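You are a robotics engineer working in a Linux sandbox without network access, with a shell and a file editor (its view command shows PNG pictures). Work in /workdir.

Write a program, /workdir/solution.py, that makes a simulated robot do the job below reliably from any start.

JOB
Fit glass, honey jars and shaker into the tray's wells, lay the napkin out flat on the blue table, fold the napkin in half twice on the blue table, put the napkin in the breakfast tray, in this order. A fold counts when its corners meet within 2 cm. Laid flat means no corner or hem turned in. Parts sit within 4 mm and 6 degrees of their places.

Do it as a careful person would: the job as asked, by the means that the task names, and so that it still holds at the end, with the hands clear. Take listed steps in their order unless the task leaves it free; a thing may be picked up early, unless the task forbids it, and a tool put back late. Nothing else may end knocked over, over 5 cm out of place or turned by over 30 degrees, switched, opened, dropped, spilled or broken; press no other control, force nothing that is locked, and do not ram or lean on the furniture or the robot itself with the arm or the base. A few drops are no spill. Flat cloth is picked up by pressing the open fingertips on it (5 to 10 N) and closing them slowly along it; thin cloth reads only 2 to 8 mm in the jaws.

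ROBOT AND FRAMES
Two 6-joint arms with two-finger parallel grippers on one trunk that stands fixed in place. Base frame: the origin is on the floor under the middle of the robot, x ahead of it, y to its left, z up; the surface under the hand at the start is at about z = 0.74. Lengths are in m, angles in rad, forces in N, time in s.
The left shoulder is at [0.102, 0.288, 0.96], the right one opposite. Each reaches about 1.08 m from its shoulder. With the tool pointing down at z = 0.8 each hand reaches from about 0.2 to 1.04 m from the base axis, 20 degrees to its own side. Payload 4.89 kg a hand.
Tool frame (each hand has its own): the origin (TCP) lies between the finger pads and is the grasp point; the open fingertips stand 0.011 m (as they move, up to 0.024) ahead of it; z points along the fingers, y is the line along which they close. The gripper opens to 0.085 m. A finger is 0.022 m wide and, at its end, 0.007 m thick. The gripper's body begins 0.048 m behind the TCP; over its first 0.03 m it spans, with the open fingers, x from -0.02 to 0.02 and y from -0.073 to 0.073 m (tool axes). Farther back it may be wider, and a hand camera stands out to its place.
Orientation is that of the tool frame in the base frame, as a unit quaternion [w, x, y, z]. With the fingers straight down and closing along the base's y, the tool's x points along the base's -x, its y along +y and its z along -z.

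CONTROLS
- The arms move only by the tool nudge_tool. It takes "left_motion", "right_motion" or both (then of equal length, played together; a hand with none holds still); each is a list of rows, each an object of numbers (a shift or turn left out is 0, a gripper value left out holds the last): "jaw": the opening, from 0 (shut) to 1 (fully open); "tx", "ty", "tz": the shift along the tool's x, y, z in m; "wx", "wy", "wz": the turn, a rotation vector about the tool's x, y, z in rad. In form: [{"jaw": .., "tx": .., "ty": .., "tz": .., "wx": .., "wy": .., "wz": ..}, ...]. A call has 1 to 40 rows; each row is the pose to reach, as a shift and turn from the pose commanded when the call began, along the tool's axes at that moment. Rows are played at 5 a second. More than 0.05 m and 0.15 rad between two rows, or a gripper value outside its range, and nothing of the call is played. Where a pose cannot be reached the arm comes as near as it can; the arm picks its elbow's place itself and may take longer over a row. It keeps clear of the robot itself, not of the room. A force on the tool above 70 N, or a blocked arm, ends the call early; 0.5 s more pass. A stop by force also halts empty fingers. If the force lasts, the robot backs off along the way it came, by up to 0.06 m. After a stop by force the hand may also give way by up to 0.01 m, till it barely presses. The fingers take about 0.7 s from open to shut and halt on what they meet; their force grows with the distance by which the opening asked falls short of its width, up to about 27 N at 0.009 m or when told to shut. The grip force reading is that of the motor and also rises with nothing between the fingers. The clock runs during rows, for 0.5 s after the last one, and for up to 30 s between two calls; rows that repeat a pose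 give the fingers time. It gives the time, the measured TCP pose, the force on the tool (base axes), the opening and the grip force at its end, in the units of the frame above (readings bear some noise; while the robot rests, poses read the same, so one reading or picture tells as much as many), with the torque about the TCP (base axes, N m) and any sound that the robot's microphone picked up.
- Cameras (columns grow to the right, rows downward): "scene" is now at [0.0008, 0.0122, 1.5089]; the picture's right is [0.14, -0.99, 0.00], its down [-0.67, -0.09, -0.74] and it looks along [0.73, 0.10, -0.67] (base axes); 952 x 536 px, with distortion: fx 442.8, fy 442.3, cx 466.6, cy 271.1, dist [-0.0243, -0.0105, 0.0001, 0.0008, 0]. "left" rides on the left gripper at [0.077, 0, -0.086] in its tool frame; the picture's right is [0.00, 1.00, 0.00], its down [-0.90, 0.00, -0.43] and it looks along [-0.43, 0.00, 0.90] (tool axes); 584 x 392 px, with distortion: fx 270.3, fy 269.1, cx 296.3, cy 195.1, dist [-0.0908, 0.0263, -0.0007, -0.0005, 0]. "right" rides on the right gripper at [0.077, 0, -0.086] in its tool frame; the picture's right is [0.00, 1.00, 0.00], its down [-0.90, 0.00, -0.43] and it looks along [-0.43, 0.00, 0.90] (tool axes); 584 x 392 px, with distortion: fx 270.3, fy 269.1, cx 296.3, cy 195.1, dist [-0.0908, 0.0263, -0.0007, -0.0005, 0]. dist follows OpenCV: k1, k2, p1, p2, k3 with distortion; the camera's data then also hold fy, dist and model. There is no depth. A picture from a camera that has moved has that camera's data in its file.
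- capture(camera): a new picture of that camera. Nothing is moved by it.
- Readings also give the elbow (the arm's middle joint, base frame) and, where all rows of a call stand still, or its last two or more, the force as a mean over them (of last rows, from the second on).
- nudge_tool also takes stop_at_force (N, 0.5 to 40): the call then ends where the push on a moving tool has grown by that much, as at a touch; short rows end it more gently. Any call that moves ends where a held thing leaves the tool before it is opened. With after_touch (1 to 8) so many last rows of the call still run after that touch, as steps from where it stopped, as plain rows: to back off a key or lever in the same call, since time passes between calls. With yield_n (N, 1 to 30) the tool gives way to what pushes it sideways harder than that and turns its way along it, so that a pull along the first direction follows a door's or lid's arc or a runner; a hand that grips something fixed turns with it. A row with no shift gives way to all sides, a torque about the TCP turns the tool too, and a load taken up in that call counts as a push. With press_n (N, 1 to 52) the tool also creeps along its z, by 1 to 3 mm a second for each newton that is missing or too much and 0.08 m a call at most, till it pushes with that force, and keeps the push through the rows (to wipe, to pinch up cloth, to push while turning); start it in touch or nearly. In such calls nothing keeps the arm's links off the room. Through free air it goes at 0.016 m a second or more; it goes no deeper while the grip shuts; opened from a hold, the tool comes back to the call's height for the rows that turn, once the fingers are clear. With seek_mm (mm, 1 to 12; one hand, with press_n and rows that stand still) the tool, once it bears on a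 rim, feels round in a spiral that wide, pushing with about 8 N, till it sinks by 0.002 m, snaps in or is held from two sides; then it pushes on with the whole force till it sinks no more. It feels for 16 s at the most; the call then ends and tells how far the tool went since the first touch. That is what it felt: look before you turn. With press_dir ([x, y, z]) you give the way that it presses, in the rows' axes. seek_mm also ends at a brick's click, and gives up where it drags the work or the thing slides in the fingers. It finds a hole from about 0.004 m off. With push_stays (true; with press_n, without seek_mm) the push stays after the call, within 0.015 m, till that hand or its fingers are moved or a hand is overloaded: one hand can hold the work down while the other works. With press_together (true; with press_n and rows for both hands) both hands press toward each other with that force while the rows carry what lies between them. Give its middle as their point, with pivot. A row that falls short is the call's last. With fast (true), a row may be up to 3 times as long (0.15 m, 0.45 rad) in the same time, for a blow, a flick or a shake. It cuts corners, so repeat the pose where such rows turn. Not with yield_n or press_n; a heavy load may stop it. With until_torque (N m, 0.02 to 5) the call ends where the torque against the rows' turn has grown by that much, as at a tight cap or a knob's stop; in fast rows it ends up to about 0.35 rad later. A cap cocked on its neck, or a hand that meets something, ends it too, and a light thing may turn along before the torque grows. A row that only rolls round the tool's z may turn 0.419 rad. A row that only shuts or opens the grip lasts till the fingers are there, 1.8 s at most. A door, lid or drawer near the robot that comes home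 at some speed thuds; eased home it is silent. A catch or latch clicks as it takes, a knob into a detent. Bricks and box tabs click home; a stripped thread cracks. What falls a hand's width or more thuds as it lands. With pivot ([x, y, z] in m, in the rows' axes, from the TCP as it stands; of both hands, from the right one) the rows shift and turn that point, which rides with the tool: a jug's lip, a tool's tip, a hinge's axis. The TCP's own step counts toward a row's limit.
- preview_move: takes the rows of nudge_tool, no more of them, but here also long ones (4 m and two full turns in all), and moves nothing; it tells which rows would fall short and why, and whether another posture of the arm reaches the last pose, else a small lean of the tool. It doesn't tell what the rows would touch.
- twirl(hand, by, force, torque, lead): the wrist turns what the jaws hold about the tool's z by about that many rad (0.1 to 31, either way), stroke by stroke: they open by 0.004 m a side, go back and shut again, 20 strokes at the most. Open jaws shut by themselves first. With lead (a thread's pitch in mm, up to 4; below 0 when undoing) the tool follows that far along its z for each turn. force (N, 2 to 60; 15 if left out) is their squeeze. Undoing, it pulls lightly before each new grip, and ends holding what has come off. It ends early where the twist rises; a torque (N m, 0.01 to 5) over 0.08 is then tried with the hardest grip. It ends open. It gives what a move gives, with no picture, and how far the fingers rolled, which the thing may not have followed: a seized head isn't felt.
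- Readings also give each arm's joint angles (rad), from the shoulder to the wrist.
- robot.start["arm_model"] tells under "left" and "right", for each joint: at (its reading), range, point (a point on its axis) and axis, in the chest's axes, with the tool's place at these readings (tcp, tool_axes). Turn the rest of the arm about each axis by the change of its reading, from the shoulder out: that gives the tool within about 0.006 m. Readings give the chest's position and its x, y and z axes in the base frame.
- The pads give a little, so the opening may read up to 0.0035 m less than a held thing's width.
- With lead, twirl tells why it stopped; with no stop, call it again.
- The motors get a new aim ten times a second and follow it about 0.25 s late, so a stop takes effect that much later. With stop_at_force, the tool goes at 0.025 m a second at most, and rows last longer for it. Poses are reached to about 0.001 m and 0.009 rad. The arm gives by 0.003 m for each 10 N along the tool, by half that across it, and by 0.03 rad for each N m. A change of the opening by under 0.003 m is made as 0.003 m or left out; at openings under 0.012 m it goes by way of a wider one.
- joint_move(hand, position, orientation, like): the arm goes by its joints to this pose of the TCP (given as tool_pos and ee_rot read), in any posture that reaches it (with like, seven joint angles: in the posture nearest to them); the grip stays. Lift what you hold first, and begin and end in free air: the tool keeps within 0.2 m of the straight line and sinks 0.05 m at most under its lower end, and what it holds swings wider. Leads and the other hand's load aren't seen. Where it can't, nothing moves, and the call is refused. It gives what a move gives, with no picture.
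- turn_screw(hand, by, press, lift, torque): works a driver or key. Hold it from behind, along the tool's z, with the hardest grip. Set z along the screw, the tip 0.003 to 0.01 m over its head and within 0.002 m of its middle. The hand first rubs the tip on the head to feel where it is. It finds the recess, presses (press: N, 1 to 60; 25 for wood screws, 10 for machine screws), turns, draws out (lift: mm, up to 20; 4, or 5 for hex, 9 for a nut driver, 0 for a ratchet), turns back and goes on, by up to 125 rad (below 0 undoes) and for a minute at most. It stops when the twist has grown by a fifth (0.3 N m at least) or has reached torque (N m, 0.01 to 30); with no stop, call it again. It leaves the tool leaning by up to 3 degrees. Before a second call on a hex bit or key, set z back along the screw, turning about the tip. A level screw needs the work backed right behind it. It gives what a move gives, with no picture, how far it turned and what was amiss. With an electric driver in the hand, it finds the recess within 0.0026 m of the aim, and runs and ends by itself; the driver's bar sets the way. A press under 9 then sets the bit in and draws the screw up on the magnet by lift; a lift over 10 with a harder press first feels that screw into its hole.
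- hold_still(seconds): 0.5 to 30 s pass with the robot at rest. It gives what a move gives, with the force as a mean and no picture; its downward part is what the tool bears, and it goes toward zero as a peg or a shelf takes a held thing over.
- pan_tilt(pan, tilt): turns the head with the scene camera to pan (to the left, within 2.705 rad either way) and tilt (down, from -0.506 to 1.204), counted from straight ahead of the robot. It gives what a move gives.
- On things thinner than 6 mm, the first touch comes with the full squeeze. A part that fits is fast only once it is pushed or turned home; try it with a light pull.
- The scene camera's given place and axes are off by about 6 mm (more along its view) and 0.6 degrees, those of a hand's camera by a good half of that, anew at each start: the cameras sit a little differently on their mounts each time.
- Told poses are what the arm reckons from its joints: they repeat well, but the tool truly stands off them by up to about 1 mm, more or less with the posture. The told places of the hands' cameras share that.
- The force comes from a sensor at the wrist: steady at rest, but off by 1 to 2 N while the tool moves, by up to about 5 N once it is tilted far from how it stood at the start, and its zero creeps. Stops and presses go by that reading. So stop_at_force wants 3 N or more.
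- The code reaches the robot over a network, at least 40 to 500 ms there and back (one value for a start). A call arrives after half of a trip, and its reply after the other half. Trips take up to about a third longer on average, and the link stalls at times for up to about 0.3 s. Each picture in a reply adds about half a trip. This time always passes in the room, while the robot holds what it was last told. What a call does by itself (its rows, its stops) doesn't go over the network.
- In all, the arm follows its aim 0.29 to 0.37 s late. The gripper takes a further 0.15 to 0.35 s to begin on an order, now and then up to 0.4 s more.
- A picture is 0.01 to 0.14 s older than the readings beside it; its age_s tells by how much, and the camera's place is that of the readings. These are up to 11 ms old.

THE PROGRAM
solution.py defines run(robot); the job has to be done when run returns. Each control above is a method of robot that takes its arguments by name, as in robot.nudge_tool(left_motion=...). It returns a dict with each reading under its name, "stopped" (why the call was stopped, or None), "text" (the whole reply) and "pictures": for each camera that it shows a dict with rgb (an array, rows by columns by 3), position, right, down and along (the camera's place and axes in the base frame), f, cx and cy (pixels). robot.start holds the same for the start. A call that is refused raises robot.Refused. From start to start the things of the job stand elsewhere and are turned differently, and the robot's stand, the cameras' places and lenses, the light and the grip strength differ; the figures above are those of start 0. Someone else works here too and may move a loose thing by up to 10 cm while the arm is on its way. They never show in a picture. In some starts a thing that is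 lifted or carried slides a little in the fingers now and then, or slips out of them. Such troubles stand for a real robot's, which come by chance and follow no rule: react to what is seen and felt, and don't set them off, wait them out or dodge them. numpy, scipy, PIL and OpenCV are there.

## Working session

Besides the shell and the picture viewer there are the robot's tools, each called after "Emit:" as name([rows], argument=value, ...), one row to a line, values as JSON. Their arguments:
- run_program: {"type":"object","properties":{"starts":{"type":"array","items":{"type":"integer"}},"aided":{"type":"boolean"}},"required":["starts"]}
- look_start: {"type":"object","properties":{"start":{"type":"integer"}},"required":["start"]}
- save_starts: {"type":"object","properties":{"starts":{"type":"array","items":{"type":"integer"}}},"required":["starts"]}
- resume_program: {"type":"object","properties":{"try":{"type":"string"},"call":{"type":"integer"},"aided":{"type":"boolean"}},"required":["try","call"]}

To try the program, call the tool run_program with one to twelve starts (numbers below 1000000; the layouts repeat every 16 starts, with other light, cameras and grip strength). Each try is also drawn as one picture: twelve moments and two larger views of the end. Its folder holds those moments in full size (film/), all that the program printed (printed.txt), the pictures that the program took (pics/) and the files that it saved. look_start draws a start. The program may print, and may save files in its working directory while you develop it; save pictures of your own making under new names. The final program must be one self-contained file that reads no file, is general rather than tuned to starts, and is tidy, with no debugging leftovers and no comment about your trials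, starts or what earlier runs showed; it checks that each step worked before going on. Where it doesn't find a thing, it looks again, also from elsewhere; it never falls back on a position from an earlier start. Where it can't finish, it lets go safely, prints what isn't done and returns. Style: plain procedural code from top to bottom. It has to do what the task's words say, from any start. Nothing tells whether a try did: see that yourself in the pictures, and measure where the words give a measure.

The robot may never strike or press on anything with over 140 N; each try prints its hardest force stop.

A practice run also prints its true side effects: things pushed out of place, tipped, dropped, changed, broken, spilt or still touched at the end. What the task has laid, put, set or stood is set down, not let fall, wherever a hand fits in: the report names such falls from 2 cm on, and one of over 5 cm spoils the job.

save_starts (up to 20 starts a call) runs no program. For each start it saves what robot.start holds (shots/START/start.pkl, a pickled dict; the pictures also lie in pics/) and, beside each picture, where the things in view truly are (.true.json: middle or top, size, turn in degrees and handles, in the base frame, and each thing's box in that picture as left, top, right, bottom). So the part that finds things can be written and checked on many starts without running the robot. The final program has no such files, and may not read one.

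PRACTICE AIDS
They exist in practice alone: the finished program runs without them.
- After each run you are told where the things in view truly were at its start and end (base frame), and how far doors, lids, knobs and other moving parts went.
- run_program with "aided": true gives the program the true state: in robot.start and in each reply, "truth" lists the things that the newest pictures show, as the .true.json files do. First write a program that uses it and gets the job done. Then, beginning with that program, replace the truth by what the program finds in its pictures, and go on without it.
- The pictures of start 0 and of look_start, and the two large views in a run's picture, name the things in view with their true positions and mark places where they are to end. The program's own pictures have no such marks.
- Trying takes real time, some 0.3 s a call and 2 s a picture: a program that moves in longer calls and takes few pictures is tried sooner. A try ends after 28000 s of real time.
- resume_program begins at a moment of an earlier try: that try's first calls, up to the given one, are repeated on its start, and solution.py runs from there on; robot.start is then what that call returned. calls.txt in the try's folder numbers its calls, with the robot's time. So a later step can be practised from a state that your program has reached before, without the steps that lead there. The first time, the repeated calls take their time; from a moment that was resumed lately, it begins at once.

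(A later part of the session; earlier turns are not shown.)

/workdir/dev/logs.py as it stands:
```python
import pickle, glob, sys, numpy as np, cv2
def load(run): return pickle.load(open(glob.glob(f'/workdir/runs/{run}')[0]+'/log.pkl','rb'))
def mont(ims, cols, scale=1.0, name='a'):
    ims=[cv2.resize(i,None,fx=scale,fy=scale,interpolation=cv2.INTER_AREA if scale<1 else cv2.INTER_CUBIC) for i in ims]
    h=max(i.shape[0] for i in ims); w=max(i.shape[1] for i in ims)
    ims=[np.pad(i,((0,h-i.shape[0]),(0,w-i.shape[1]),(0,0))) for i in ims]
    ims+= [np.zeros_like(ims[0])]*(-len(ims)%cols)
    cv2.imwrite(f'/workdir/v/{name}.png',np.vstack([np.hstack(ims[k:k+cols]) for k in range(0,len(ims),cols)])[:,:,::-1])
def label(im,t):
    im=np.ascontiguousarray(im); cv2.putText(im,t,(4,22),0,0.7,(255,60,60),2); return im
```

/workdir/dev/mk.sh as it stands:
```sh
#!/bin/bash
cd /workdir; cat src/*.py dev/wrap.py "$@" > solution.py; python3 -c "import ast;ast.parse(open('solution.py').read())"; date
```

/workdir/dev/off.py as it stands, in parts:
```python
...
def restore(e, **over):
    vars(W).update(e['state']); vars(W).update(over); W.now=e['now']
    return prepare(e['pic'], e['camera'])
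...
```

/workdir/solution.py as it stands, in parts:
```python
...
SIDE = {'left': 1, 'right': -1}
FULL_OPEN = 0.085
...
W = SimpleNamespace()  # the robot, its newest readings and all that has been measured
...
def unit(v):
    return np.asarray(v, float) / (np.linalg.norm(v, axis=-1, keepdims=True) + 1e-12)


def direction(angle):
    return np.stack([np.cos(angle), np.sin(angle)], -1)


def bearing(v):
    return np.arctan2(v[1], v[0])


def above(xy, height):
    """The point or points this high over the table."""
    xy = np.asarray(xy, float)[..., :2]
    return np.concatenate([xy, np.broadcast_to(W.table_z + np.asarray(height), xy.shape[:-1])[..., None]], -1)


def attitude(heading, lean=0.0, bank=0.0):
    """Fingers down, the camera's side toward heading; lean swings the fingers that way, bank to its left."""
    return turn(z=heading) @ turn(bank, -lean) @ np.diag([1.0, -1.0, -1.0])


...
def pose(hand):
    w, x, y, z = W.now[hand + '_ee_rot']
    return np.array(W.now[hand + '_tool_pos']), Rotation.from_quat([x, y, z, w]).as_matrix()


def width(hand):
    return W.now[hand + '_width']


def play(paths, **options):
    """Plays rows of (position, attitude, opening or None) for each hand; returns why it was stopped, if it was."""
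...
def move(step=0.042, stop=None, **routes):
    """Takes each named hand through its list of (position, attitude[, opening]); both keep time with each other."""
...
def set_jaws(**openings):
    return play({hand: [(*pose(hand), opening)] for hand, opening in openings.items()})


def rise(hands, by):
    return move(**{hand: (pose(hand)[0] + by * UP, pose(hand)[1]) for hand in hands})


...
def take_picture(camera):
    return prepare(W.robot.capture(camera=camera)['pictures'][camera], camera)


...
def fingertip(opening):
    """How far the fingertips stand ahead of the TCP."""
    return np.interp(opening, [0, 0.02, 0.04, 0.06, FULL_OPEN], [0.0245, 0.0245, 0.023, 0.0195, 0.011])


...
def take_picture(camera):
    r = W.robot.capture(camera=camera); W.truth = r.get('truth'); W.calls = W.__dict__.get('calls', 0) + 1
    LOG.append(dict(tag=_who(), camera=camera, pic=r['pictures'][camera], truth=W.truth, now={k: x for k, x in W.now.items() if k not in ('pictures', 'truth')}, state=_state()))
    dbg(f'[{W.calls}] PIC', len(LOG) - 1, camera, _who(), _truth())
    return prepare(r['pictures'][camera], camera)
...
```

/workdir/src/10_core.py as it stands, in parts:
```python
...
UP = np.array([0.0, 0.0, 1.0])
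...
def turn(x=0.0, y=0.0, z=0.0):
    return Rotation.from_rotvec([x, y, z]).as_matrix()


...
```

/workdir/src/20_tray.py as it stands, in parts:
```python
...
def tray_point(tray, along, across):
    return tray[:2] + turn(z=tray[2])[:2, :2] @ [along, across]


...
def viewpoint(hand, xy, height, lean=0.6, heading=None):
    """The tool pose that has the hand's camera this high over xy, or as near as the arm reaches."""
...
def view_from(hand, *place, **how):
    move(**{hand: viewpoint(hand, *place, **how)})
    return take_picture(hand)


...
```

View /workdir/start0/pics/000_scene.png

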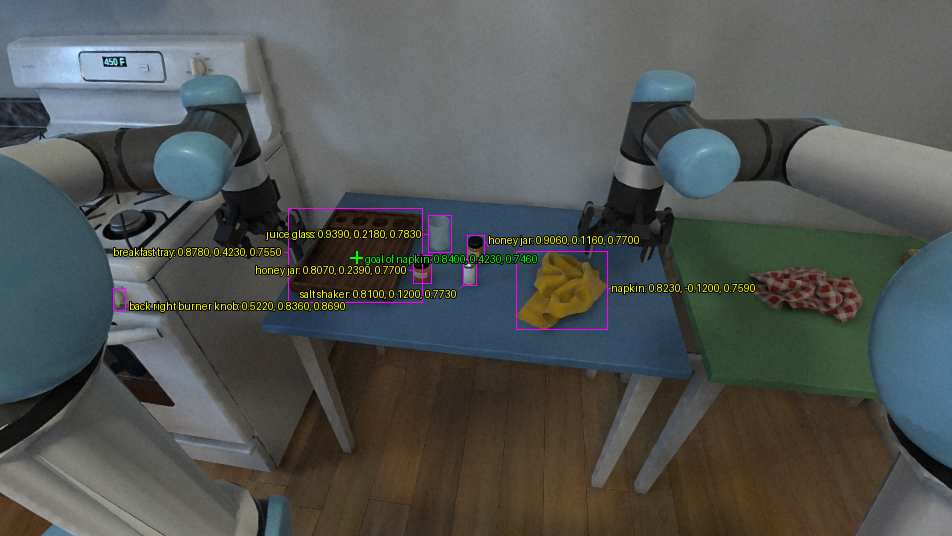

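```bash
cd /workdir; cat > src/50_handling.py <<'E'


# ---------------------------------------------------------------- handling cloth

def swung(heading, swing=(0.0, 0.0)):
    """The attitude with this heading whose fingers are swung from the vertical by a vector in the table's plane."""
    return attitude(heading, direction(heading) @ swing, direction(heading + np.pi / 2) @ swing)


def tips_over(xy, R, opening, height):
    """The tool pose that has the lowest edge of the fingertips this high over xy."""
    lowest = 0.011 * abs(R[2, 0]) + (opening / 2 + 0.004) * abs(R[2, 1])
    return above(xy, height + lowest) - fingertip(opening) * R[:, 2], R


def press_and_set(hand, openings, force):
    p, R = pose(hand)
    return play({hand: [(p, R, opening) for opening in openings]}, press_n=force, press_dir=list(map(float, -R[2])))


def pinch(hand, xy, R, opening, force=7, step=0.004):
    """Presses the open fingertips on the cloth and closes them; returns the thickness that they hold."""
    move(**{hand: [(*tips_over(xy, R, opening, height), opening) for height in (0.06, 0.02, 0.005)]})
    press_and_set(hand, [opening] * 3 + list(np.arange(opening - step, 0.003, -step)) + [0.0, 0.0], force)
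    return width(hand)
E
cat > dev/res.sh <<'E'
#!/bin/bash
# res.sh RUN CALL main.py : build solution.py with W restored from that moment
cd /workdir
python3 - "$1" "$2" > /tmp/state.py <<'P'
import sys,pickle,base64
S=pickle.load(open(f'/workdir/runs/{sys.argv[1]}/states.pkl','rb')); k=max(c for c in S if c<=int(sys.argv[2]))
st=S[k]; st['calls']=int(sys.argv[2])
print('import base64 as _b\ndef restore(robot):\n    vars(W).update(_pk.loads(_b.b64decode(%r))); W.robot, W.now, W.cloth = robot, dict(robot.start), True; W.filled=[0,1,2,3]; W.truth=robot.start.get("truth")'%base64.b64encode(pickle.dumps(st)))
P
shift; shift
dev/mk.sh /tmp/state.py dev/cl.py "$@"
E
chmod +x dev/res.sh
cat > dev/cl.py <<'E'
def truth_napkin():
    return [t for t in W.truth or [] if t['name'] == 'napkin'][0]
def corners():
    return np.array(truth_napkin()['own_corners'])[:, :2]
def show(tag=''):
    t = [t for t in W.truth or [] if t['name'] == 'napkin']
    if t: print(tag, W.calls, 'open', t[0]['lies_open'], 'top', t[0]['top_z'], t[0]['own_corners'])
def overview(y=-0.08, x=0.74):
    move(right=(above([x, y], 0.38), attitude(np.pi, 0.1), FULL_OPEN), left=(above([0.55, 0.42], 0.3), attitude(np.pi), FULL_OPEN))
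    take_picture('right'); show('view')
def both(x, z, yl, yr, hl, hr, t):
    return tips_over([x, yl], swung(hl, (t, 0)), 0, z), tips_over([x, yr], swung(hr, (t, 0)), 0, z)
def carry(ws, step=0.03):
    return move(left=[w[0] for w in ws], right=[w[1] for w in ws], step=step)
E
cat > dev/c1.py <<'E'
def _main(robot):
    restore(robot)
    move(left=(above([0.7, 0.3], 0.25), pose('left')[1]))
    overview()
    A, D = np.array([0.706, -0.003]), np.array([0.846, -0.227]); nA, nD = unit([0.2, -0.98]), unit([-0.45, 0.89])
    hA, hD = bearing(-nA), bearing(-nD)
    move(right=(above(D, 0.2), attitude(hD)), left=(above(A + [0, 0.1], 0.2), attitude(hA)))
    print('D', pinch('right', D + 0.02 * nD, attitude(hD), 0.026))
    print('A', pinch('left', A + 0.025 * nA, attitude(hA), 0.035))
    take_picture('left'); take_picture('right')
    rise(SIDE, 0.12)
    hl, hr = 0.75 * np.pi, 1.25 * np.pi
    y = -0.05
    carry([both(0.80, 0.38, y + 0.13, y - 0.13, hl, hr, 0.3), both(0.86, 0.385, y + 0.16, y - 0.16, hl, hr, 0.5)])
    take_picture('scene'); show('hang')
    yl, yr = y + 0.163, y - 0.163
    carry([both(1.0, 0.385, yl, yr, hl, hr, 0.9)])
    take_picture('scene'); show('far')
    carry([both(x, z, yl, yr, hl, hr, t) for x, z, t in ((0.95, 0.33, 0.75), (0.75, 0.14, 0.45), (0.66, 0.03, 0.3), (0.62, 0.02, 0.3), (0.52, 0.01, 0.3))])
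    take_picture('scene'); show('laid')
    set_jaws(left=0.04, right=0.04); rise(SIDE, 0.1)
    overview()
E
cat > dev/see.py <<'E'
import sys, glob
from logs import *
run=sys.argv[1] if len(sys.argv)>1 and sys.argv[1]!='-' else sorted(glob.glob('/workdir/runs/*'))[-1].split('/')[-1]
L=load(run); idx=eval(sys.argv[2]) if len(sys.argv)>2 else range(len(L))
ims=[]
for i in idx:
    im=L[i]['pic']['rgb']
    if L[i]['camera']=='scene': im=cv2.resize(im[110:430,300:777],(584,392),interpolation=cv2.INTER_CUBIC)
    im=np.clip(im.astype(np.float32)*min(2,200/np.percentile(im,99)),0,255).astype(np.uint8)
    ims.append(label(im,str(i)))
cols=int(sys.argv[3]) if len(sys.argv)>3 else 3
mont(ims,cols,float(sys.argv[4]) if len(sys.argv)>4 else 0.75); print(run,len(L))
E
dev/res.sh 017_start0 101 dev/c1.py
```

```text
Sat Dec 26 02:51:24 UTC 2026
```

Emit:
resume_program(try="017_start0", call=101, aided=true)

```text
start 0: the program ran to its end; ended at 170 s after 21 calls; force stops 0; side effects: none; picture: runs/018_start0/film.png
truly, at the start (base frame, m): breakfast tray middle [0.878, 0.423, 0.755], turned -180.0 degrees; juice glass middle [0.939, 0.218, 0.783], turned -108.0 degrees; honey jar middle [0.807, 0.239, 0.77], turned -107.0 degrees; honey jar middle [0.906, 0.116, 0.77], turned -121.0 degrees; salt shaker middle [0.81, 0.12, 0.773], turned -73.0 degrees; napkin middle [0.823, -0.12, 0.759], its own corners [[0.855, -0.084, 0.74], [0.915, -0.179, 0.743], [0.846, -0.227, 0.741], [0.706, -0.003, 0.742]], 25% lying open; blue table top [0.89, 0.1, 0.74], turned 0.0 degrees; breakfast tray top [0.84, 0.423, 0.746], turned -180.0 degrees; back right burner knob middle [0.522, 0.836, 0.869], turned to 0.0 degrees (shut 0.0, open 180.0)
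truly, at the end (base frame, m): breakfast tray middle [0.878, 0.423, 0.755], turned -180.0 degrees; juice glass middle [1.0, 0.337, 0.789], turned -103.0 degrees; honey jar middle [0.999, 0.404, 0.776], turned -153.0 degrees; honey jar middle [0.999, 0.466, 0.776], turned -52.0 degrees; salt shaker middle [0.999, 0.52, 0.779], turned -15.0 degrees; napkin middle [0.761, -0.208, 0.749], its own corners [[0.81, -0.149, 0.741], [0.817, -0.234, 0.762], [0.565, -0.215, 0.654], [0.776, -0.184, 0.741]], 26% lying open; blue table top [0.89, 0.1, 0.74], turned 0.0 degrees; breakfast tray top [0.84, 0.423, 0.746], turned -180.0 degrees
truly, parts that move: back right burner knob turns from 0 (shut) to 180 (open) degrees: 0 at the start, 0 to 0 on the way, 0 at the end
view 104 open 0.25 top 0.797 [[0.855, -0.084, 0.74], [0.915, -0.179, 0.743], [0.846, -0.227, 0.741], [0.706, -0.003, 0.742]]
D 0.0021
A 0.0009
hang 114 open 0.22 top 1.046 [[0.856, -0.083, 0.741], [0.944, -0.2, 0.741], [0.802, -0.208, 1.043], [0.699, -0.126, 0.741]]
far 116 open 0.1 top 1.146 [[0.959, -0.167, 0.741], [1.115, -0.239, 0.822], [0.983, -0.229, 1.125], [0.996, -0.19, 0.806]]
laid 118 open 0.26 top 0.789 [[0.81, -0.149, 0.741], [0.816, -0.234, 0.762], [0.501, -0.23, 0.757], [0.776, -0.184, 0.741]]
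view 122 open 0.26 top 0.788 [[0.81, -0.149, 0.741], [0.817, -0.234, 0.762], [0.565, -0.215, 0.654], [0.776, -0.184, 0.741]]
```

```bash
cd /workdir/dev; python3 see.py; cut -c1-170 $(ls -d ../runs/* | tail -1)/dev.txt | grep -v PIC
```

```text
018_start0 7
[102] nudge 10  t 130.3  l [0.6997, 0.2993, 0.9889] w 0.0348 
[103] nudge 16 overview t 134.4  l [0.5504, 0.4194, 1.0408] w 0.0852 r [0.7394, -0.0796, 1.1194] w 0.0852 
[105] nudge 15  t 138.4  l [0.706, 0.0969, 0.9398] w 0.0852 r [0.8464, -0.2277, 0.9407] w 0.0852 
[106] nudge 5 pinch t 140.1  r [0.837, -0.2086, 0.7687] w 0.0255 
[107] nudge 10 press_and_set t 143.8 {'press_n': 7, 'press_dir': [-0.000648533094203435, 0.0027542640050121203, 0.9999959967092951]} r [0.8386, -0.2084, 0.7663] w 0.0021 
[108] nudge 7 pinch t 145.9  l [0.7114, -0.0267, 0.7677] w 0.0351 
[109] nudge 13 press_and_set t 151.8 {'press_n': 7, 'press_dir': [0.0002859854147438481, -0.0028138564933188406, 0.9999960002039894]} l [0.7119, -0.027, 0.7653] w 0.0009 
[112] nudge 3 rise t 153.4  l [0.7118, -0.0269, 0.8822] w 0.0003 r [0.8376, -0.2085, 0.8815] w 0.0021 
[113] nudge 13 carry t 155.6  l [0.7673, 0.0444, 1.0617] w 0.0 r [0.8072, -0.1883, 1.0618] w 0.0021 stopped in row 7 (left hand): the held thing left the tool; the comman
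[115] nudge 9 carry t 158.4  l [0.9807, 0.1133, 1.1486] w 0.0 r [0.981, -0.213, 1.1481] w 0.0021 
[117] nudge 24 carry t 164.1  l [0.5117, 0.1131, 0.7778] w 0.0 r [0.5123, -0.2138, 0.7772] w 0.0021 
[119] nudge 1 set_jaws t 165.8  l [0.5117, 0.1133, 0.7778] w 0.0399 r [0.5125, -0.2137, 0.7773] w 0.0399 
[120] nudge 3 rise t 167.1  l [0.5119, 0.1132, 0.8776] w 0.0399 r [0.5121, -0.214, 0.8772] w 0.0399 
[121] nudge 9 overview t 169.6  l [0.5496, 0.4203, 1.0401] w 0.0849 r [0.74, -0.0798, 1.1197] w 0.0852 
```

View /workdir/v/a.png

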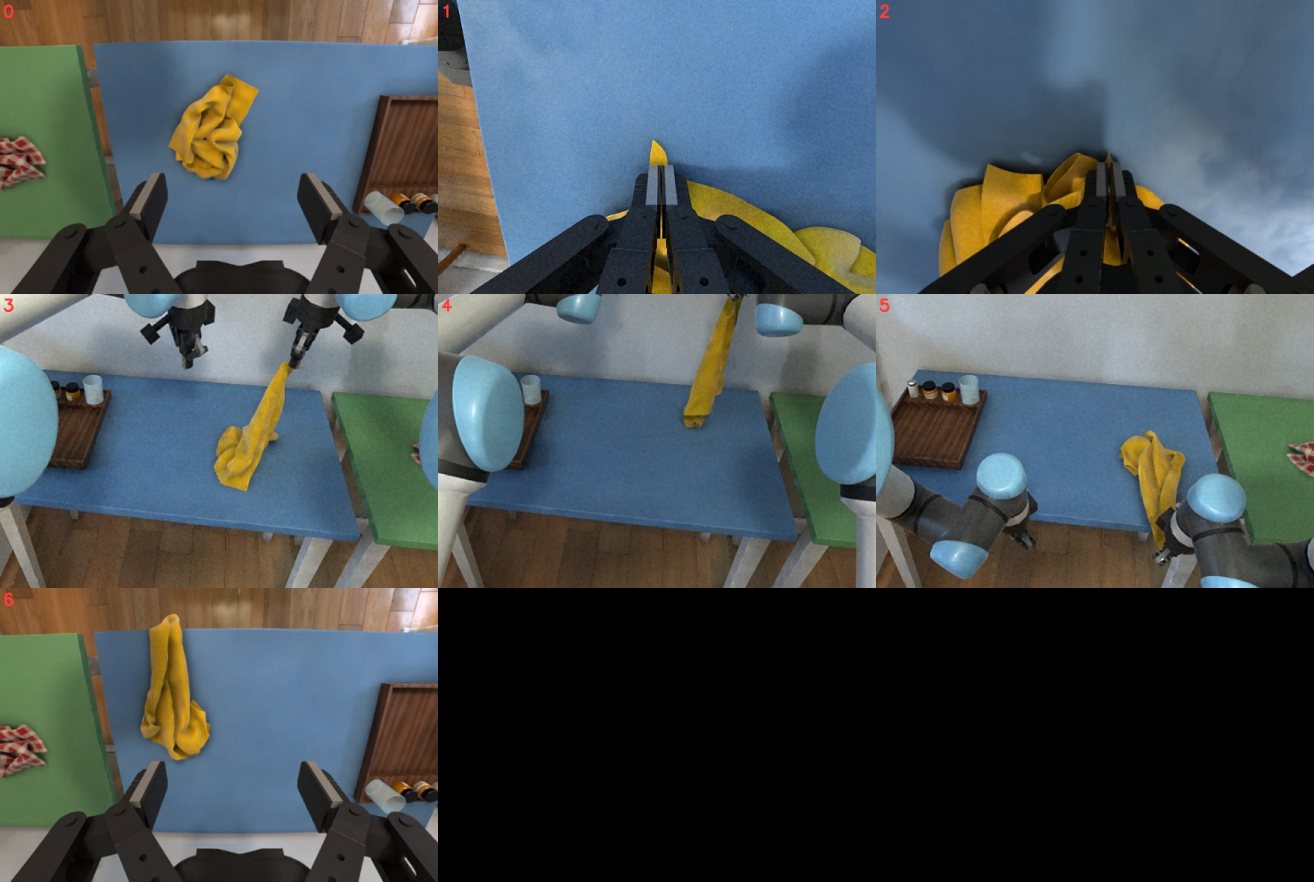

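```bash
cd /workdir; cat > dev/c1.py <<'E'
def unpinch(hand, opening):
    press_and_set(hand, [opening / 2, opening, opening], 3); rise([hand], 0.03)
def _main(robot):
    restore(robot)
    move(left=(above([0.7, 0.3], 0.25), pose('left')[1]))
    A, D = np.array([0.706, -0.003]), np.array([0.846, -0.227]); nD = unit([-0.45, 0.89])
    e, n = np.array([0.81, -0.58]), np.array([-0.58, -0.81])
    hA, hD = bearing(-e), bearing(-nD)
    move(right=(above(D, 0.2), attitude(hD), FULL_OPEN), left=(above(A + [0, 0.02], 0.15), attitude(hA), FULL_OPEN))
    move(left=(above(A + [0.01, -0.02], 0.05), attitude(hA)))
    take_picture('left')
    print('D', pinch('right', D + 0.02 * nD, attitude(hD), 0.026))
    for w in (0.03, 0.036, 0.044):
        got = pinch('left', A + (w / 2 + 0.008) * n + 0.013 * e, attitude(hA), w); print('A', w, got)
        take_picture('left')
        if got > 0.0018: break
        unpinch('left', w)
    rise(SIDE, 0.12)
    hl, hr = np.pi, 1.25 * np.pi
    y = -0.05
    carry([both(0.80, 0.38, y + 0.13, y - 0.13, hl, hr, 0.3), both(0.86, 0.385, y + 0.155, y - 0.155, hl, hr, 0.5)])
    take_picture('scene'); show('hang')
    yl, yr = y + 0.16, y - 0.16
    carry([both(1.0, 0.38, yl, yr, hl, hr, 0.9)])
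    take_picture('scene'); show('far')
    carry([both(x, z, yl, yr, hl, hr, t) for x, z, t in ((0.95, 0.33, 0.75), (0.75, 0.14, 0.45), (0.66, 0.03, 0.3), (0.62, 0.02, 0.3), (0.52, 0.01, 0.3))])
    take_picture('scene'); show('laid')
    set_jaws(left=0.04, right=0.04); rise(SIDE, 0.1)
    overview()
E
cat > dev/v.sh <<'E'
#!/bin/bash
cd /workdir/dev; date; python3 see.py "$@"
E
chmod +x dev/v.sh
dev/res.sh 017_start0 101 dev/c1.py
```

```text
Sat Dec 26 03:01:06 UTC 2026
```

Emit:
resume_program(try="017_start0", call=101, aided=true)

```text
start 0: the program ran to its end; ended at 205 s after 30 calls; force stops 0; side effects: none; picture: runs/019_start0/film.png
truly, at the start (base frame, m): breakfast tray middle [0.878, 0.423, 0.755], turned -180.0 degrees; juice glass middle [0.939, 0.218, 0.783], turned -108.0 degrees; honey jar middle [0.807, 0.239, 0.77], turned -107.0 degrees; honey jar middle [0.906, 0.116, 0.77], turned -121.0 degrees; salt shaker middle [0.81, 0.12, 0.773], turned -73.0 degrees; napkin middle [0.823, -0.12, 0.759], its own corners [[0.855, -0.084, 0.74], [0.915, -0.179, 0.743], [0.846, -0.227, 0.741], [0.706, -0.003, 0.742]], 25% lying open; blue table top [0.89, 0.1, 0.74], turned 0.0 degrees; breakfast tray top [0.84, 0.423, 0.746], turned -180.0 degrees; back right burner knob middle [0.522, 0.836, 0.869], turned to 0.0 degrees (shut 0.0, open 180.0)
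truly, at the end (base frame, m): breakfast tray middle [0.878, 0.423, 0.755], turned -180.0 degrees; juice glass middle [1.0, 0.337, 0.789], turned -103.0 degrees; honey jar middle [0.999, 0.404, 0.776], turned -153.0 degrees; honey jar middle [0.999, 0.466, 0.776], turned -52.0 degrees; salt shaker middle [0.999, 0.52, 0.779], turned -15.0 degrees; napkin middle [0.693, -0.033, 0.723], its own corners [[0.857, 0.158, 0.741], [0.865, -0.213, 0.741], [0.6, -0.223, 0.631], [0.598, 0.148, 0.632]], 71% lying open; blue table top [0.89, 0.1, 0.74], turned 0.0 degrees; breakfast tray top [0.84, 0.423, 0.746], turned -180.0 degrees
truly, parts that move: back right burner knob turns from 0 (shut) to 180 (open) degrees: 0 at the start, 0 to 0 on the way, 0 at the end
D 0.0021
A 0.03 0.0
A 0.036 0.0012
A 0.044 0.0024
hang 123 open 0.15 top 1.15 [[0.837, 0.13, 0.819], [0.935, -0.194, 0.8], [0.842, -0.22, 1.13], [0.851, 0.117, 1.112]]
far 125 open 0.14 top 1.151 [[0.99, 0.145, 0.816], [1.064, -0.203, 0.804], [0.983, -0.224, 1.12], [0.999, 0.118, 1.109]]
laid 127 open 0.92 top 0.771 [[0.86, 0.158, 0.741], [0.87, -0.212, 0.741], [0.502, -0.227, 0.756], [0.51, 0.116, 0.735]]
view 131 open 0.71 top 0.745 [[0.857, 0.158, 0.741], [0.865, -0.213, 0.741], [0.6, -0.223, 0.631], [0.598, 0.148, 0.632]]
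```

```bash
/workdir/dev/v.sh
```

```text
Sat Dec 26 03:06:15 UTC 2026
019_start0 8
```

View /workdir/v/a.png

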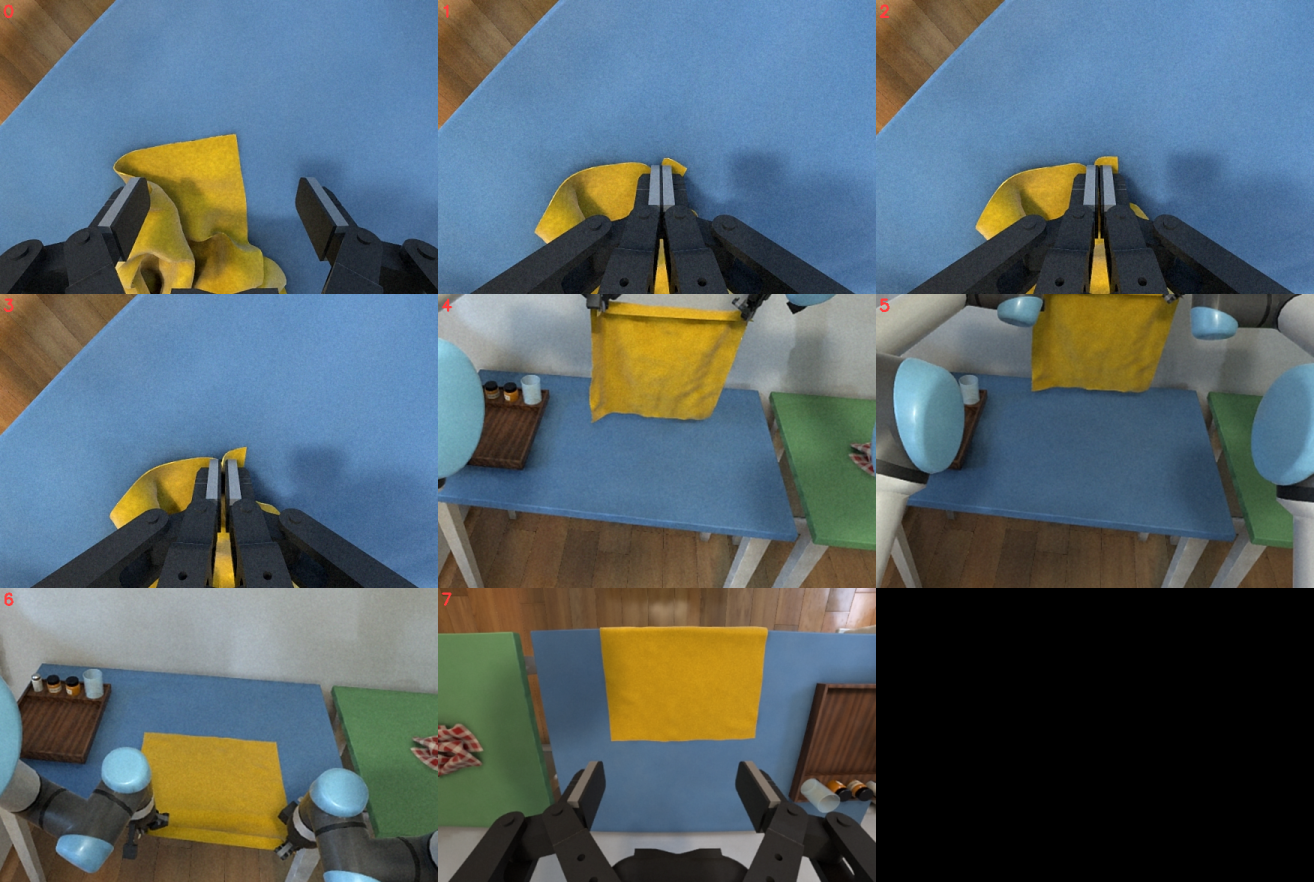

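```bash
cd /workdir; head -3 runs/019_start0/calls.txt; tail -3 runs/019_start0/calls.txt; cat > dev/c2.py <<'E'
def _main(robot):
    restore(robot)
    B, C, D, A = corners()
    t = 0.45
    R = attitude(np.pi, -t)
    gl, gr = B + [-0.03, -0.04], C + [-0.03, 0.04]
    move(left=[(*tips_over(gl, R, 0.03, h), 0.03) for h in (0.15, 0.04, 0.005)], right=[(*tips_over(gr, R, 0.03, h), 0.03) for h in (0.15, 0.04, 0.005)])
    go = np.array([0.14, -0.015, 0])
    print(play({h: [(pose(h)[0] + go * s, R, None) for s in np.r_[0, 0, 0, np.linspace(0, 1, 12)[1:], 1]] for h in SIDE}, press_n=4, press_dir=list(map(float, -R[2]))))
    rise(SIDE, 0.08)
    overview()
    B, C, D, A = corners()
    ml, mr = (A + B) / 2, (C + D) / 2; u = unit(ml - mr); half = np.linalg.norm(ml - mr) / 2 - 0.013
    h = bearing(u)
    move(left=(above(ml, 0.15), attitude(h)), right=(above(mr, 0.15), attitude(h + np.pi)))
    print(pinch('left', ml - 0.013 * u, attitude(h), 0.05), pinch('right', mr + 0.013 * u, attitude(h + np.pi), 0.05))
    take_picture('left'); take_picture('right')
    y = -0.04; yl, yr = y + half, y - half; hl, hr = np.pi / 2, -np.pi / 2
    x = ml[0]
    carry([both(x, 0.21, yl, yr, hl, hr, 0)])
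    take_picture('scene'); show('hang')
    carry([both(x, z, yl, yr, hl, hr, 0) for x, z in ((0.55, 0.21), (0.55, 0.03))])
    take_picture('scene'); show('edge')
    carry([both(x, z, yl, yr, hl, hr, 0) for x, z in ((0.62, 0.02), (0.83, 0.01), (0.835, 0.004))], 0.02)
    take_picture('scene'); show('laid')
    set_jaws(left=0.02, right=0.02); rise(SIDE, 0.08)
    overview()
E
dev/res.sh 019_start0 131 dev/c2.py
```

```text
1 1.9 s nudge_tool
2 1.9 s capture
3 2.1 s capture
129 202.0 s nudge_tool
130 204.5 s nudge_tool
131 204.6 s capture
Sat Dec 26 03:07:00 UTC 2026
```

```bash
cd /workdir; sed -i 's/^    restore(robot)$/    restore(robot); take_picture("right")/' dev/c2.py; dev/res.sh 019_start0 130 dev/c2.py
```

```text
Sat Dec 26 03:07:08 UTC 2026
```

Emit:
resume_program(try="019_start0", call=130, aided=true)

```text
start 0: the program ran to its end; ended at 251 s after 23 calls; force stops 0; side effects: none; picture: runs/020_start0/film.png
truly, at the start (base frame, m): breakfast tray middle [0.878, 0.423, 0.755], turned -180.0 degrees; juice glass middle [0.939, 0.218, 0.783], turned -108.0 degrees; honey jar middle [0.807, 0.239, 0.77], turned -107.0 degrees; honey jar middle [0.906, 0.116, 0.77], turned -121.0 degrees; salt shaker middle [0.81, 0.12, 0.773], turned -73.0 degrees; napkin middle [0.823, -0.12, 0.759], its own corners [[0.855, -0.084, 0.74], [0.915, -0.179, 0.743], [0.846, -0.227, 0.741], [0.706, -0.003, 0.742]], 25% lying open; blue table top [0.89, 0.1, 0.74], turned 0.0 degrees; breakfast tray top [0.84, 0.423, 0.746], turned -180.0 degrees; back right burner knob middle [0.522, 0.836, 0.869], turned to 0.0 degrees (shut 0.0, open 180.0)
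truly, at the end (base frame, m): breakfast tray middle [0.878, 0.423, 0.755], turned -180.0 degrees; juice glass middle [1.0, 0.337, 0.789], turned -103.0 degrees; honey jar middle [0.999, 0.404, 0.776], turned -153.0 degrees; honey jar middle [0.999, 0.466, 0.776], turned -52.0 degrees; salt shaker middle [0.999, 0.52, 0.779], turned -15.0 degrees; napkin middle [0.751, -0.04, 0.741], its own corners [[0.669, 0.149, 0.741], [0.663, -0.225, 0.741], [0.662, -0.23, 0.745], [0.663, 0.146, 0.742]], 51% lying open; blue table top [0.89, 0.1, 0.74], turned 0.0 degrees; breakfast tray top [0.84, 0.423, 0.746], turned -180.0 degrees
truly, parts that move: back right burner knob turns from 0 (shut) to 180 (open) degrees: 0 at the start, 0 to 0 on the way, 0 at the end
None
view 136 open 1.0 top 0.745 [[0.996, 0.14, 0.741], [1.004, -0.227, 0.741], [0.627, -0.241, 0.744], [0.621, 0.135, 0.741]]
0.0021 0.0021
hang 145 open 0.07 top 0.961 [[0.815, 0.15, 0.775], [0.831, -0.22, 0.774], [0.819, -0.229, 0.773], [0.812, 0.146, 0.775]]
edge 147 open 0.08 top 0.785 [[0.553, 0.151, 0.599], [0.568, -0.221, 0.595], [0.556, -0.228, 0.595], [0.551, 0.147, 0.599]]
laid 149 open 0.49 top 0.759 [[0.669, 0.149, 0.741], [0.663, -0.225, 0.741], [0.662, -0.23, 0.745], [0.663, 0.146, 0.742]]
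view 153 open 0.51 top 0.746 [[0.669, 0.149, 0.741], [0.663, -0.225, 0.741], [0.662, -0.23, 0.745], [0.663, 0.146, 0.742]]
```

```bash
/workdir/dev/v.sh - 'range(1,8)'
```

```text
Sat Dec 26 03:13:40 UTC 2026
020_start0 8
```

View /workdir/v/a.png

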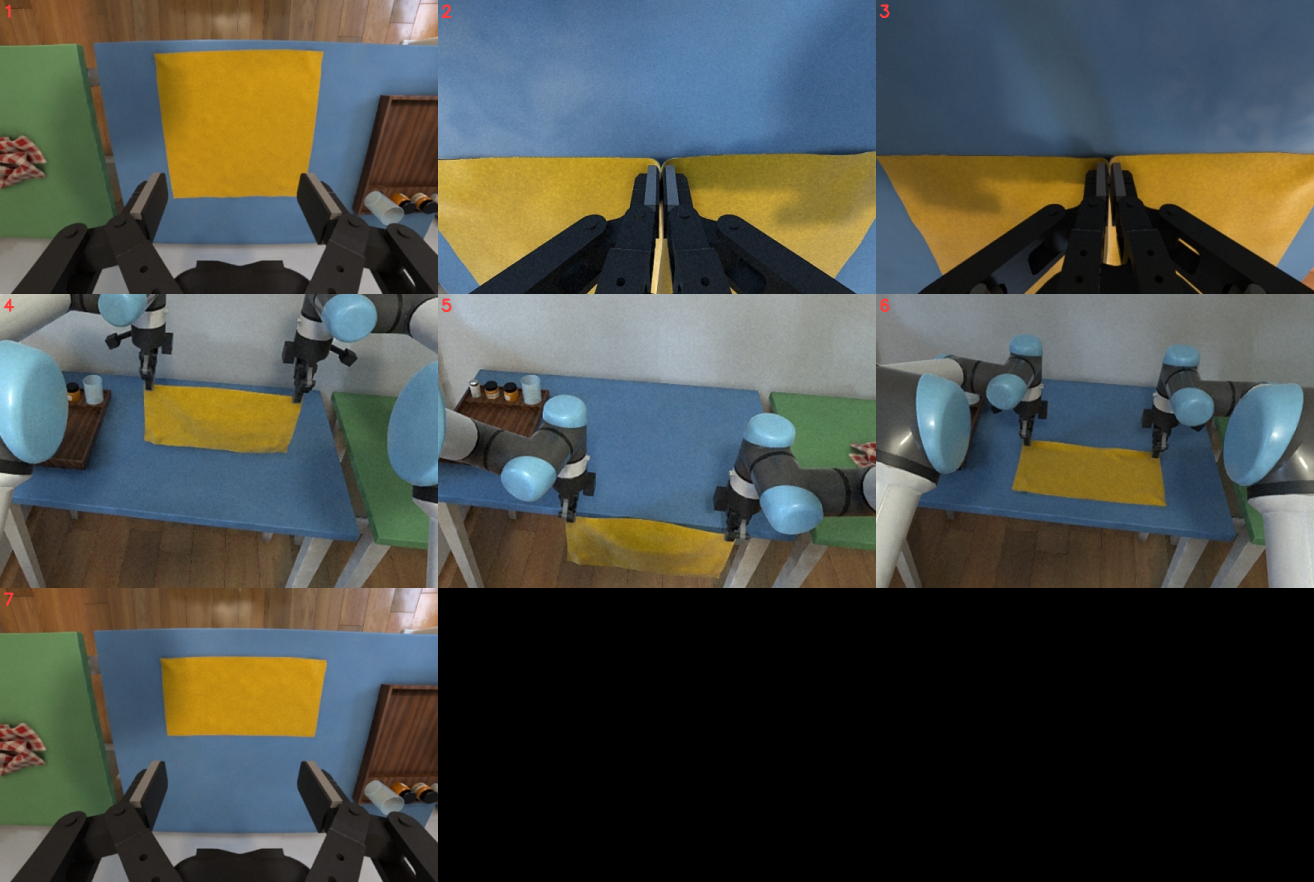

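```bash
cd /workdir; cat >> dev/cl.py <<'E'
def slide_on(go):
    B, C, D, A = corners()
    R = attitude(np.pi, -0.45)
    gl, gr = B + [-0.03, -0.04], C + [-0.03, 0.04]
    move(left=[(*tips_over(gl, R, 0.03, h), 0.03) for h in (0.15, 0.04, 0.005)], right=[(*tips_over(gr, R, 0.03, h), 0.03) for h in (0.15, 0.04, 0.005)])
    play({h: [(pose(h)[0] + np.r_[go, 0] * s, R, None) for s in np.r_[0, 0, 0, np.linspace(0, 1, 12)[1:], 1]] for h in SIDE}, press_n=4, press_dir=list(map(float, -R[2])))
    rise(SIDE, 0.08)
def rigid(start, pivot, stations, step=0.03):
    """stations: (xy of pivot, turn, height)"""
    return move(step=step, **{h: [(np.r_[xy, 0] + turn(z=a) @ (p - np.r_[pivot, 0]) + z * UP, turn(z=a) @ R) for xy, a, z in stations] for h, (p, R) in start.items()})
def gaps():
    c = corners(); print('   gaps', [round(float(np.linalg.norm(c[i] - c[j])), 3) for i in range(4) for j in range(i)])
E
cat > dev/c3.py <<'E'
def _main(robot):
    restore(robot); take_picture("right")
    slide_on([0.14, -0.015])
    take_picture('scene'); show('flat')
    B, C, D, A = corners()
    ml, mr = (A + B) / 2, (C + D) / 2; u = unit(ml - mr); h = bearing(u)
    move(left=(above(ml, 0.15), attitude(h)), right=(above(mr, 0.15), attitude(h + np.pi)))
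    print(pinch('left', ml - 0.013 * u, attitude(h), 0.05), pinch('right', mr + 0.013 * u, attitude(h + np.pi), 0.05))
    start = {k: pose(k) for k in SIDE}; mid = (ml + mr) / 2; a = np.pi / 2 - h
    rigid(start, mid, [(mid + [-0.03, 0], 0, 0.12), ([0.645, -0.03], a, 0.185)])
    take_picture('scene'); show('hang')
    rigid(start, mid, [([0.83, -0.03], a, 0.02), ([0.87, -0.03], a, 0.005)], 0.02)
    set_jaws(left=0.02, right=0.02); rise(SIDE, 0.08)
    overview(); gaps()
    B, C, D, A = corners()
    near = (A + B + C + D) / 4; v = unit((A + B) - (C + D)); u = np.array([v[1], -v[0]]); far = near + 0.183 * u; h = bearing(u)
    RL, RR = attitude(h + np.pi, -0.15), attitude(h + np.pi, -0.65)
    move(left=(above(far + [0, 0.1], 0.15), RL), right=(above(near + [-0.05, -0.15], 0.15), RR))
    print(pinch('left', far - 0.016 * u, RL, 0.06), pinch('right', near + 0.018 * u, RR, 0.06))
    take_picture('scene'); take_picture('left'); take_picture('right')
    start = {k: pose(k) for k in SIDE}; mid = (near + far) / 2; a = np.pi / 2 - h
    rigid(start, mid, [(mid, 0, 0.185), ([0.645, 0.0], a, 0.19)])
    take_picture('scene'); show('hang')
    rigid(start, mid, [([0.83, 0], a, 0.02), ([0.87, 0], a, 0.005)], 0.02)
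    take_picture('scene'); show('laid')
    set_jaws(left=0.025, right=0.025); rise(SIDE, 0.08)
    overview(); gaps()
E
dev/res.sh 019_start0 130 dev/c3.py
```

```text
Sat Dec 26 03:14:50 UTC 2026
```

Emit:
resume_program(try="019_start0", call=130, aided=true)

```text
start 0: the program ran to its end; ended at 290 s after 33 calls; force stops 0; side effects: none; picture: runs/021_start0/film.png
truly, at the start (base frame, m): breakfast tray middle [0.878, 0.423, 0.755], turned -180.0 degrees; juice glass middle [0.939, 0.218, 0.783], turned -108.0 degrees; honey jar middle [0.807, 0.239, 0.77], turned -107.0 degrees; honey jar middle [0.906, 0.116, 0.77], turned -121.0 degrees; salt shaker middle [0.81, 0.12, 0.773], turned -73.0 degrees; napkin middle [0.823, -0.12, 0.759], its own corners [[0.855, -0.084, 0.74], [0.915, -0.179, 0.743], [0.846, -0.227, 0.741], [0.706, -0.003, 0.742]], 25% lying open; blue table top [0.89, 0.1, 0.74], turned 0.0 degrees; breakfast tray top [0.84, 0.423, 0.746], turned -180.0 degrees; back right burner knob middle [0.522, 0.836, 0.869], turned to 0.0 degrees (shut 0.0, open 180.0)
truly, at the end (base frame, m): breakfast tray middle [0.878, 0.423, 0.755], turned -180.0 degrees; juice glass middle [1.0, 0.337, 0.789], turned -103.0 degrees; honey jar middle [0.999, 0.404, 0.776], turned -153.0 degrees; honey jar middle [0.999, 0.466, 0.776], turned -52.0 degrees; salt shaker middle [0.999, 0.52, 0.779], turned -15.0 degrees; napkin middle [0.805, 0.002, 0.743], its own corners [[0.711, -0.084, 0.741], [0.717, -0.086, 0.741], [0.729, -0.093, 0.741], [0.715, -0.088, 0.743]], 26% lying open; blue table top [0.89, 0.1, 0.74], turned 0.0 degrees; breakfast tray top [0.84, 0.423, 0.746], turned -180.0 degrees
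truly, parts that move: back right burner knob turns from 0 (shut) to 180 (open) degrees: 0 at the start, 0 to 0 on the way, 0 at the end
flat 135 open 1.0 top 0.745 [[0.995, 0.141, 0.741], [1.005, -0.226, 0.741], [0.627, -0.241, 0.744], [0.621, 0.135, 0.741]]
0.0021 0.0021
hang 142 open 0.09 top 0.938 [[0.644, 0.157, 0.751], [0.659, -0.213, 0.749], [0.637, -0.222, 0.749], [0.641, 0.153, 0.751]]
view 147 open 0.51 top 0.753 [[0.703, 0.158, 0.741], [0.701, -0.217, 0.741], [0.698, -0.221, 0.745], [0.699, 0.156, 0.742]]
   gaps [0.375, 0.379, 0.005, 0.004, 0.373, 0.377]
0.0036 0.0039
hang 157 open 0.05 top 0.959 [[0.635, -0.079, 0.768], [0.634, -0.081, 0.772], [0.659, -0.088, 0.773], [0.631, -0.087, 0.778]]
laid 159 open 0.23 top 0.778 [[0.712, -0.085, 0.741], [0.718, -0.087, 0.741], [0.73, -0.094, 0.741], [0.716, -0.09, 0.744]]
view 163 open 0.26 top 0.765 [[0.711, -0.084, 0.741], [0.717, -0.086, 0.741], [0.729, -0.093, 0.741], [0.715, -0.088, 0.743]]
   gaps [0.006, 0.02, 0.014, 0.006, 0.003, 0.015]
```

```bash
/workdir/dev/v.sh - 'range(1,10)'
```

```text
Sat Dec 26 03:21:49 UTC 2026
021_start0 10
```

View /workdir/v/a.png

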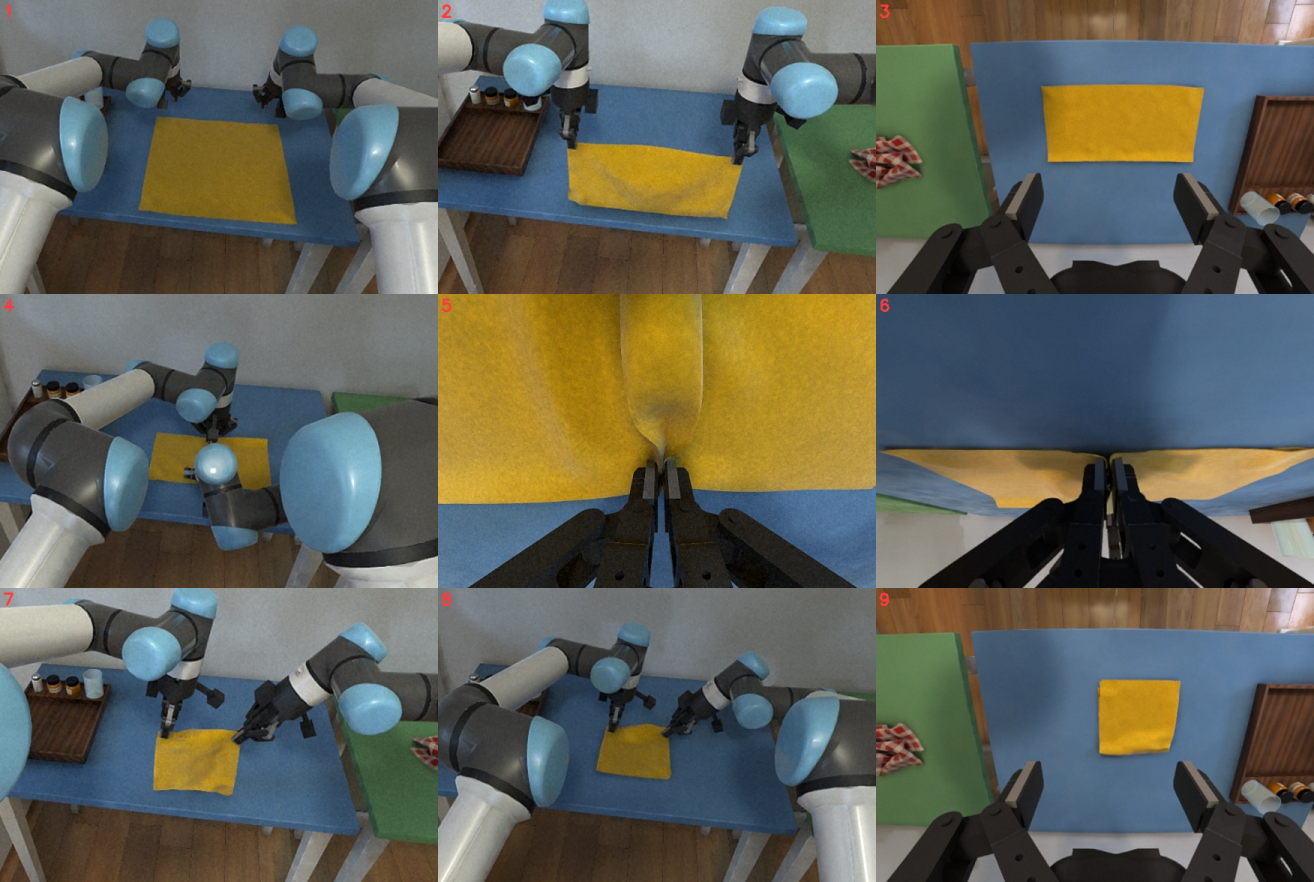

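```bash
cd /workdir; cat > dev/c4.py <<'E'
def _main(robot):
    restore(robot); take_picture("right")
    move(right=(above([0.55, -0.4], 0.3), attitude(np.pi)))
    free = corners().mean(0); u, v = np.array([1.0, 0]), np.array([0, 1.0])
    spine = free + 0.175 * u + 0.09 * v
    move(left=viewpoint('left', spine + [-0.05, 0], 0.2)); take_picture('left')
    R = attitude(np.pi / 2)
    print(pinch('left', spine - 0.012 * u, R, 0.05))
    take_picture('left')
    start = {'left': pose('left')}
    goal = tray_point(W.tray, -0.038, 0)
    rigid(start, spine, [(spine + [-0.06, 0], 0, 0.1), (spine + [-0.14, 0], 0, 0.22)])
    take_picture('scene'); show('hang')
    rigid(start, spine, [(goal + [-0.16, 0], 0, 0.22)])
    take_picture('scene'); take_picture('left')
    p, R = tips_over(goal + [0.08, 0], swung(np.pi / 2, (0.3, 0)), 0.0, 0.015)
    move(left=[(p + [-0.05, 0, 0.03], R), (p, R)], step=0.02)
    take_picture('scene'); show('laid')
    set_jaws(left=0.03); rise(['left'], 0.12)
    view_from('left', goal, 0.3); show('end'); gaps()
E
dev/res.sh 021_start0 162 dev/c4.py
```

```text
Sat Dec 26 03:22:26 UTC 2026
```

Emit:
resume_program(try="021_start0", call=162, aided=true)

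```text
start 0: the program ran to its end; ended at 328 s after 19 calls; force stops 0; side effects: none; picture: runs/022_start0/film.png
truly, at the start (base frame, m): breakfast tray middle [0.878, 0.423, 0.755], turned -180.0 degrees; juice glass middle [0.939, 0.218, 0.783], turned -108.0 degrees; honey jar middle [0.807, 0.239, 0.77], turned -107.0 degrees; honey jar middle [0.906, 0.116, 0.77], turned -121.0 degrees; salt shaker middle [0.81, 0.12, 0.773], turned -73.0 degrees; napkin middle [0.823, -0.12, 0.759], its own corners [[0.855, -0.084, 0.74], [0.915, -0.179, 0.743], [0.846, -0.227, 0.741], [0.706, -0.003, 0.742]], 25% lying open; blue table top [0.89, 0.1, 0.74], turned 0.0 degrees; breakfast tray top [0.84, 0.423, 0.746], turned -180.0 degrees; back right burner knob middle [0.522, 0.836, 0.869], turned to 0.0 degrees (shut 0.0, open 180.0)
truly, at the end (base frame, m): breakfast tray middle [0.878, 0.423, 0.755], turned -180.0 degrees; juice glass middle [1.0, 0.337, 0.789], turned -103.0 degrees; honey jar middle [0.999, 0.404, 0.776], turned -153.0 degrees; honey jar middle [0.999, 0.466, 0.776], turned -52.0 degrees; salt shaker middle [0.999, 0.52, 0.779], turned -15.0 degrees; napkin middle [0.847, 0.42, 0.751], its own corners [[0.767, 0.338, 0.749], [0.748, 0.344, 0.753], [0.746, 0.34, 0.748], [0.764, 0.34, 0.75]], 25% lying open; blue table top [0.89, 0.1, 0.74], turned 0.0 degrees; breakfast tray top [0.84, 0.423, 0.746], turned -180.0 degrees
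truly, parts that move: back right burner knob turns from 0 (shut) to 180 (open) degrees: 0 at the start, 0 to 0 on the way, 0 at the end
0.006
hang 172 open 0.06 top 0.973 [[0.749, -0.066, 0.792], [0.745, -0.07, 0.765], [0.761, -0.077, 0.767], [0.738, -0.06, 0.794]]
laid 177 open 0.24 top 0.782 [[0.768, 0.338, 0.749], [0.748, 0.344, 0.753], [0.747, 0.34, 0.748], [0.765, 0.34, 0.75]]
end 181 open 0.25 top 0.773 [[0.767, 0.338, 0.749], [0.748, 0.344, 0.753], [0.746, 0.34, 0.748], [0.764, 0.34, 0.75]]
   gaps [0.02, 0.021, 0.004, 0.004, 0.016, 0.018]
```

```bash
/workdir/dev/v.sh - 'range(1,8)'
```

```text
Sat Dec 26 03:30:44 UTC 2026
022_start0 8
```

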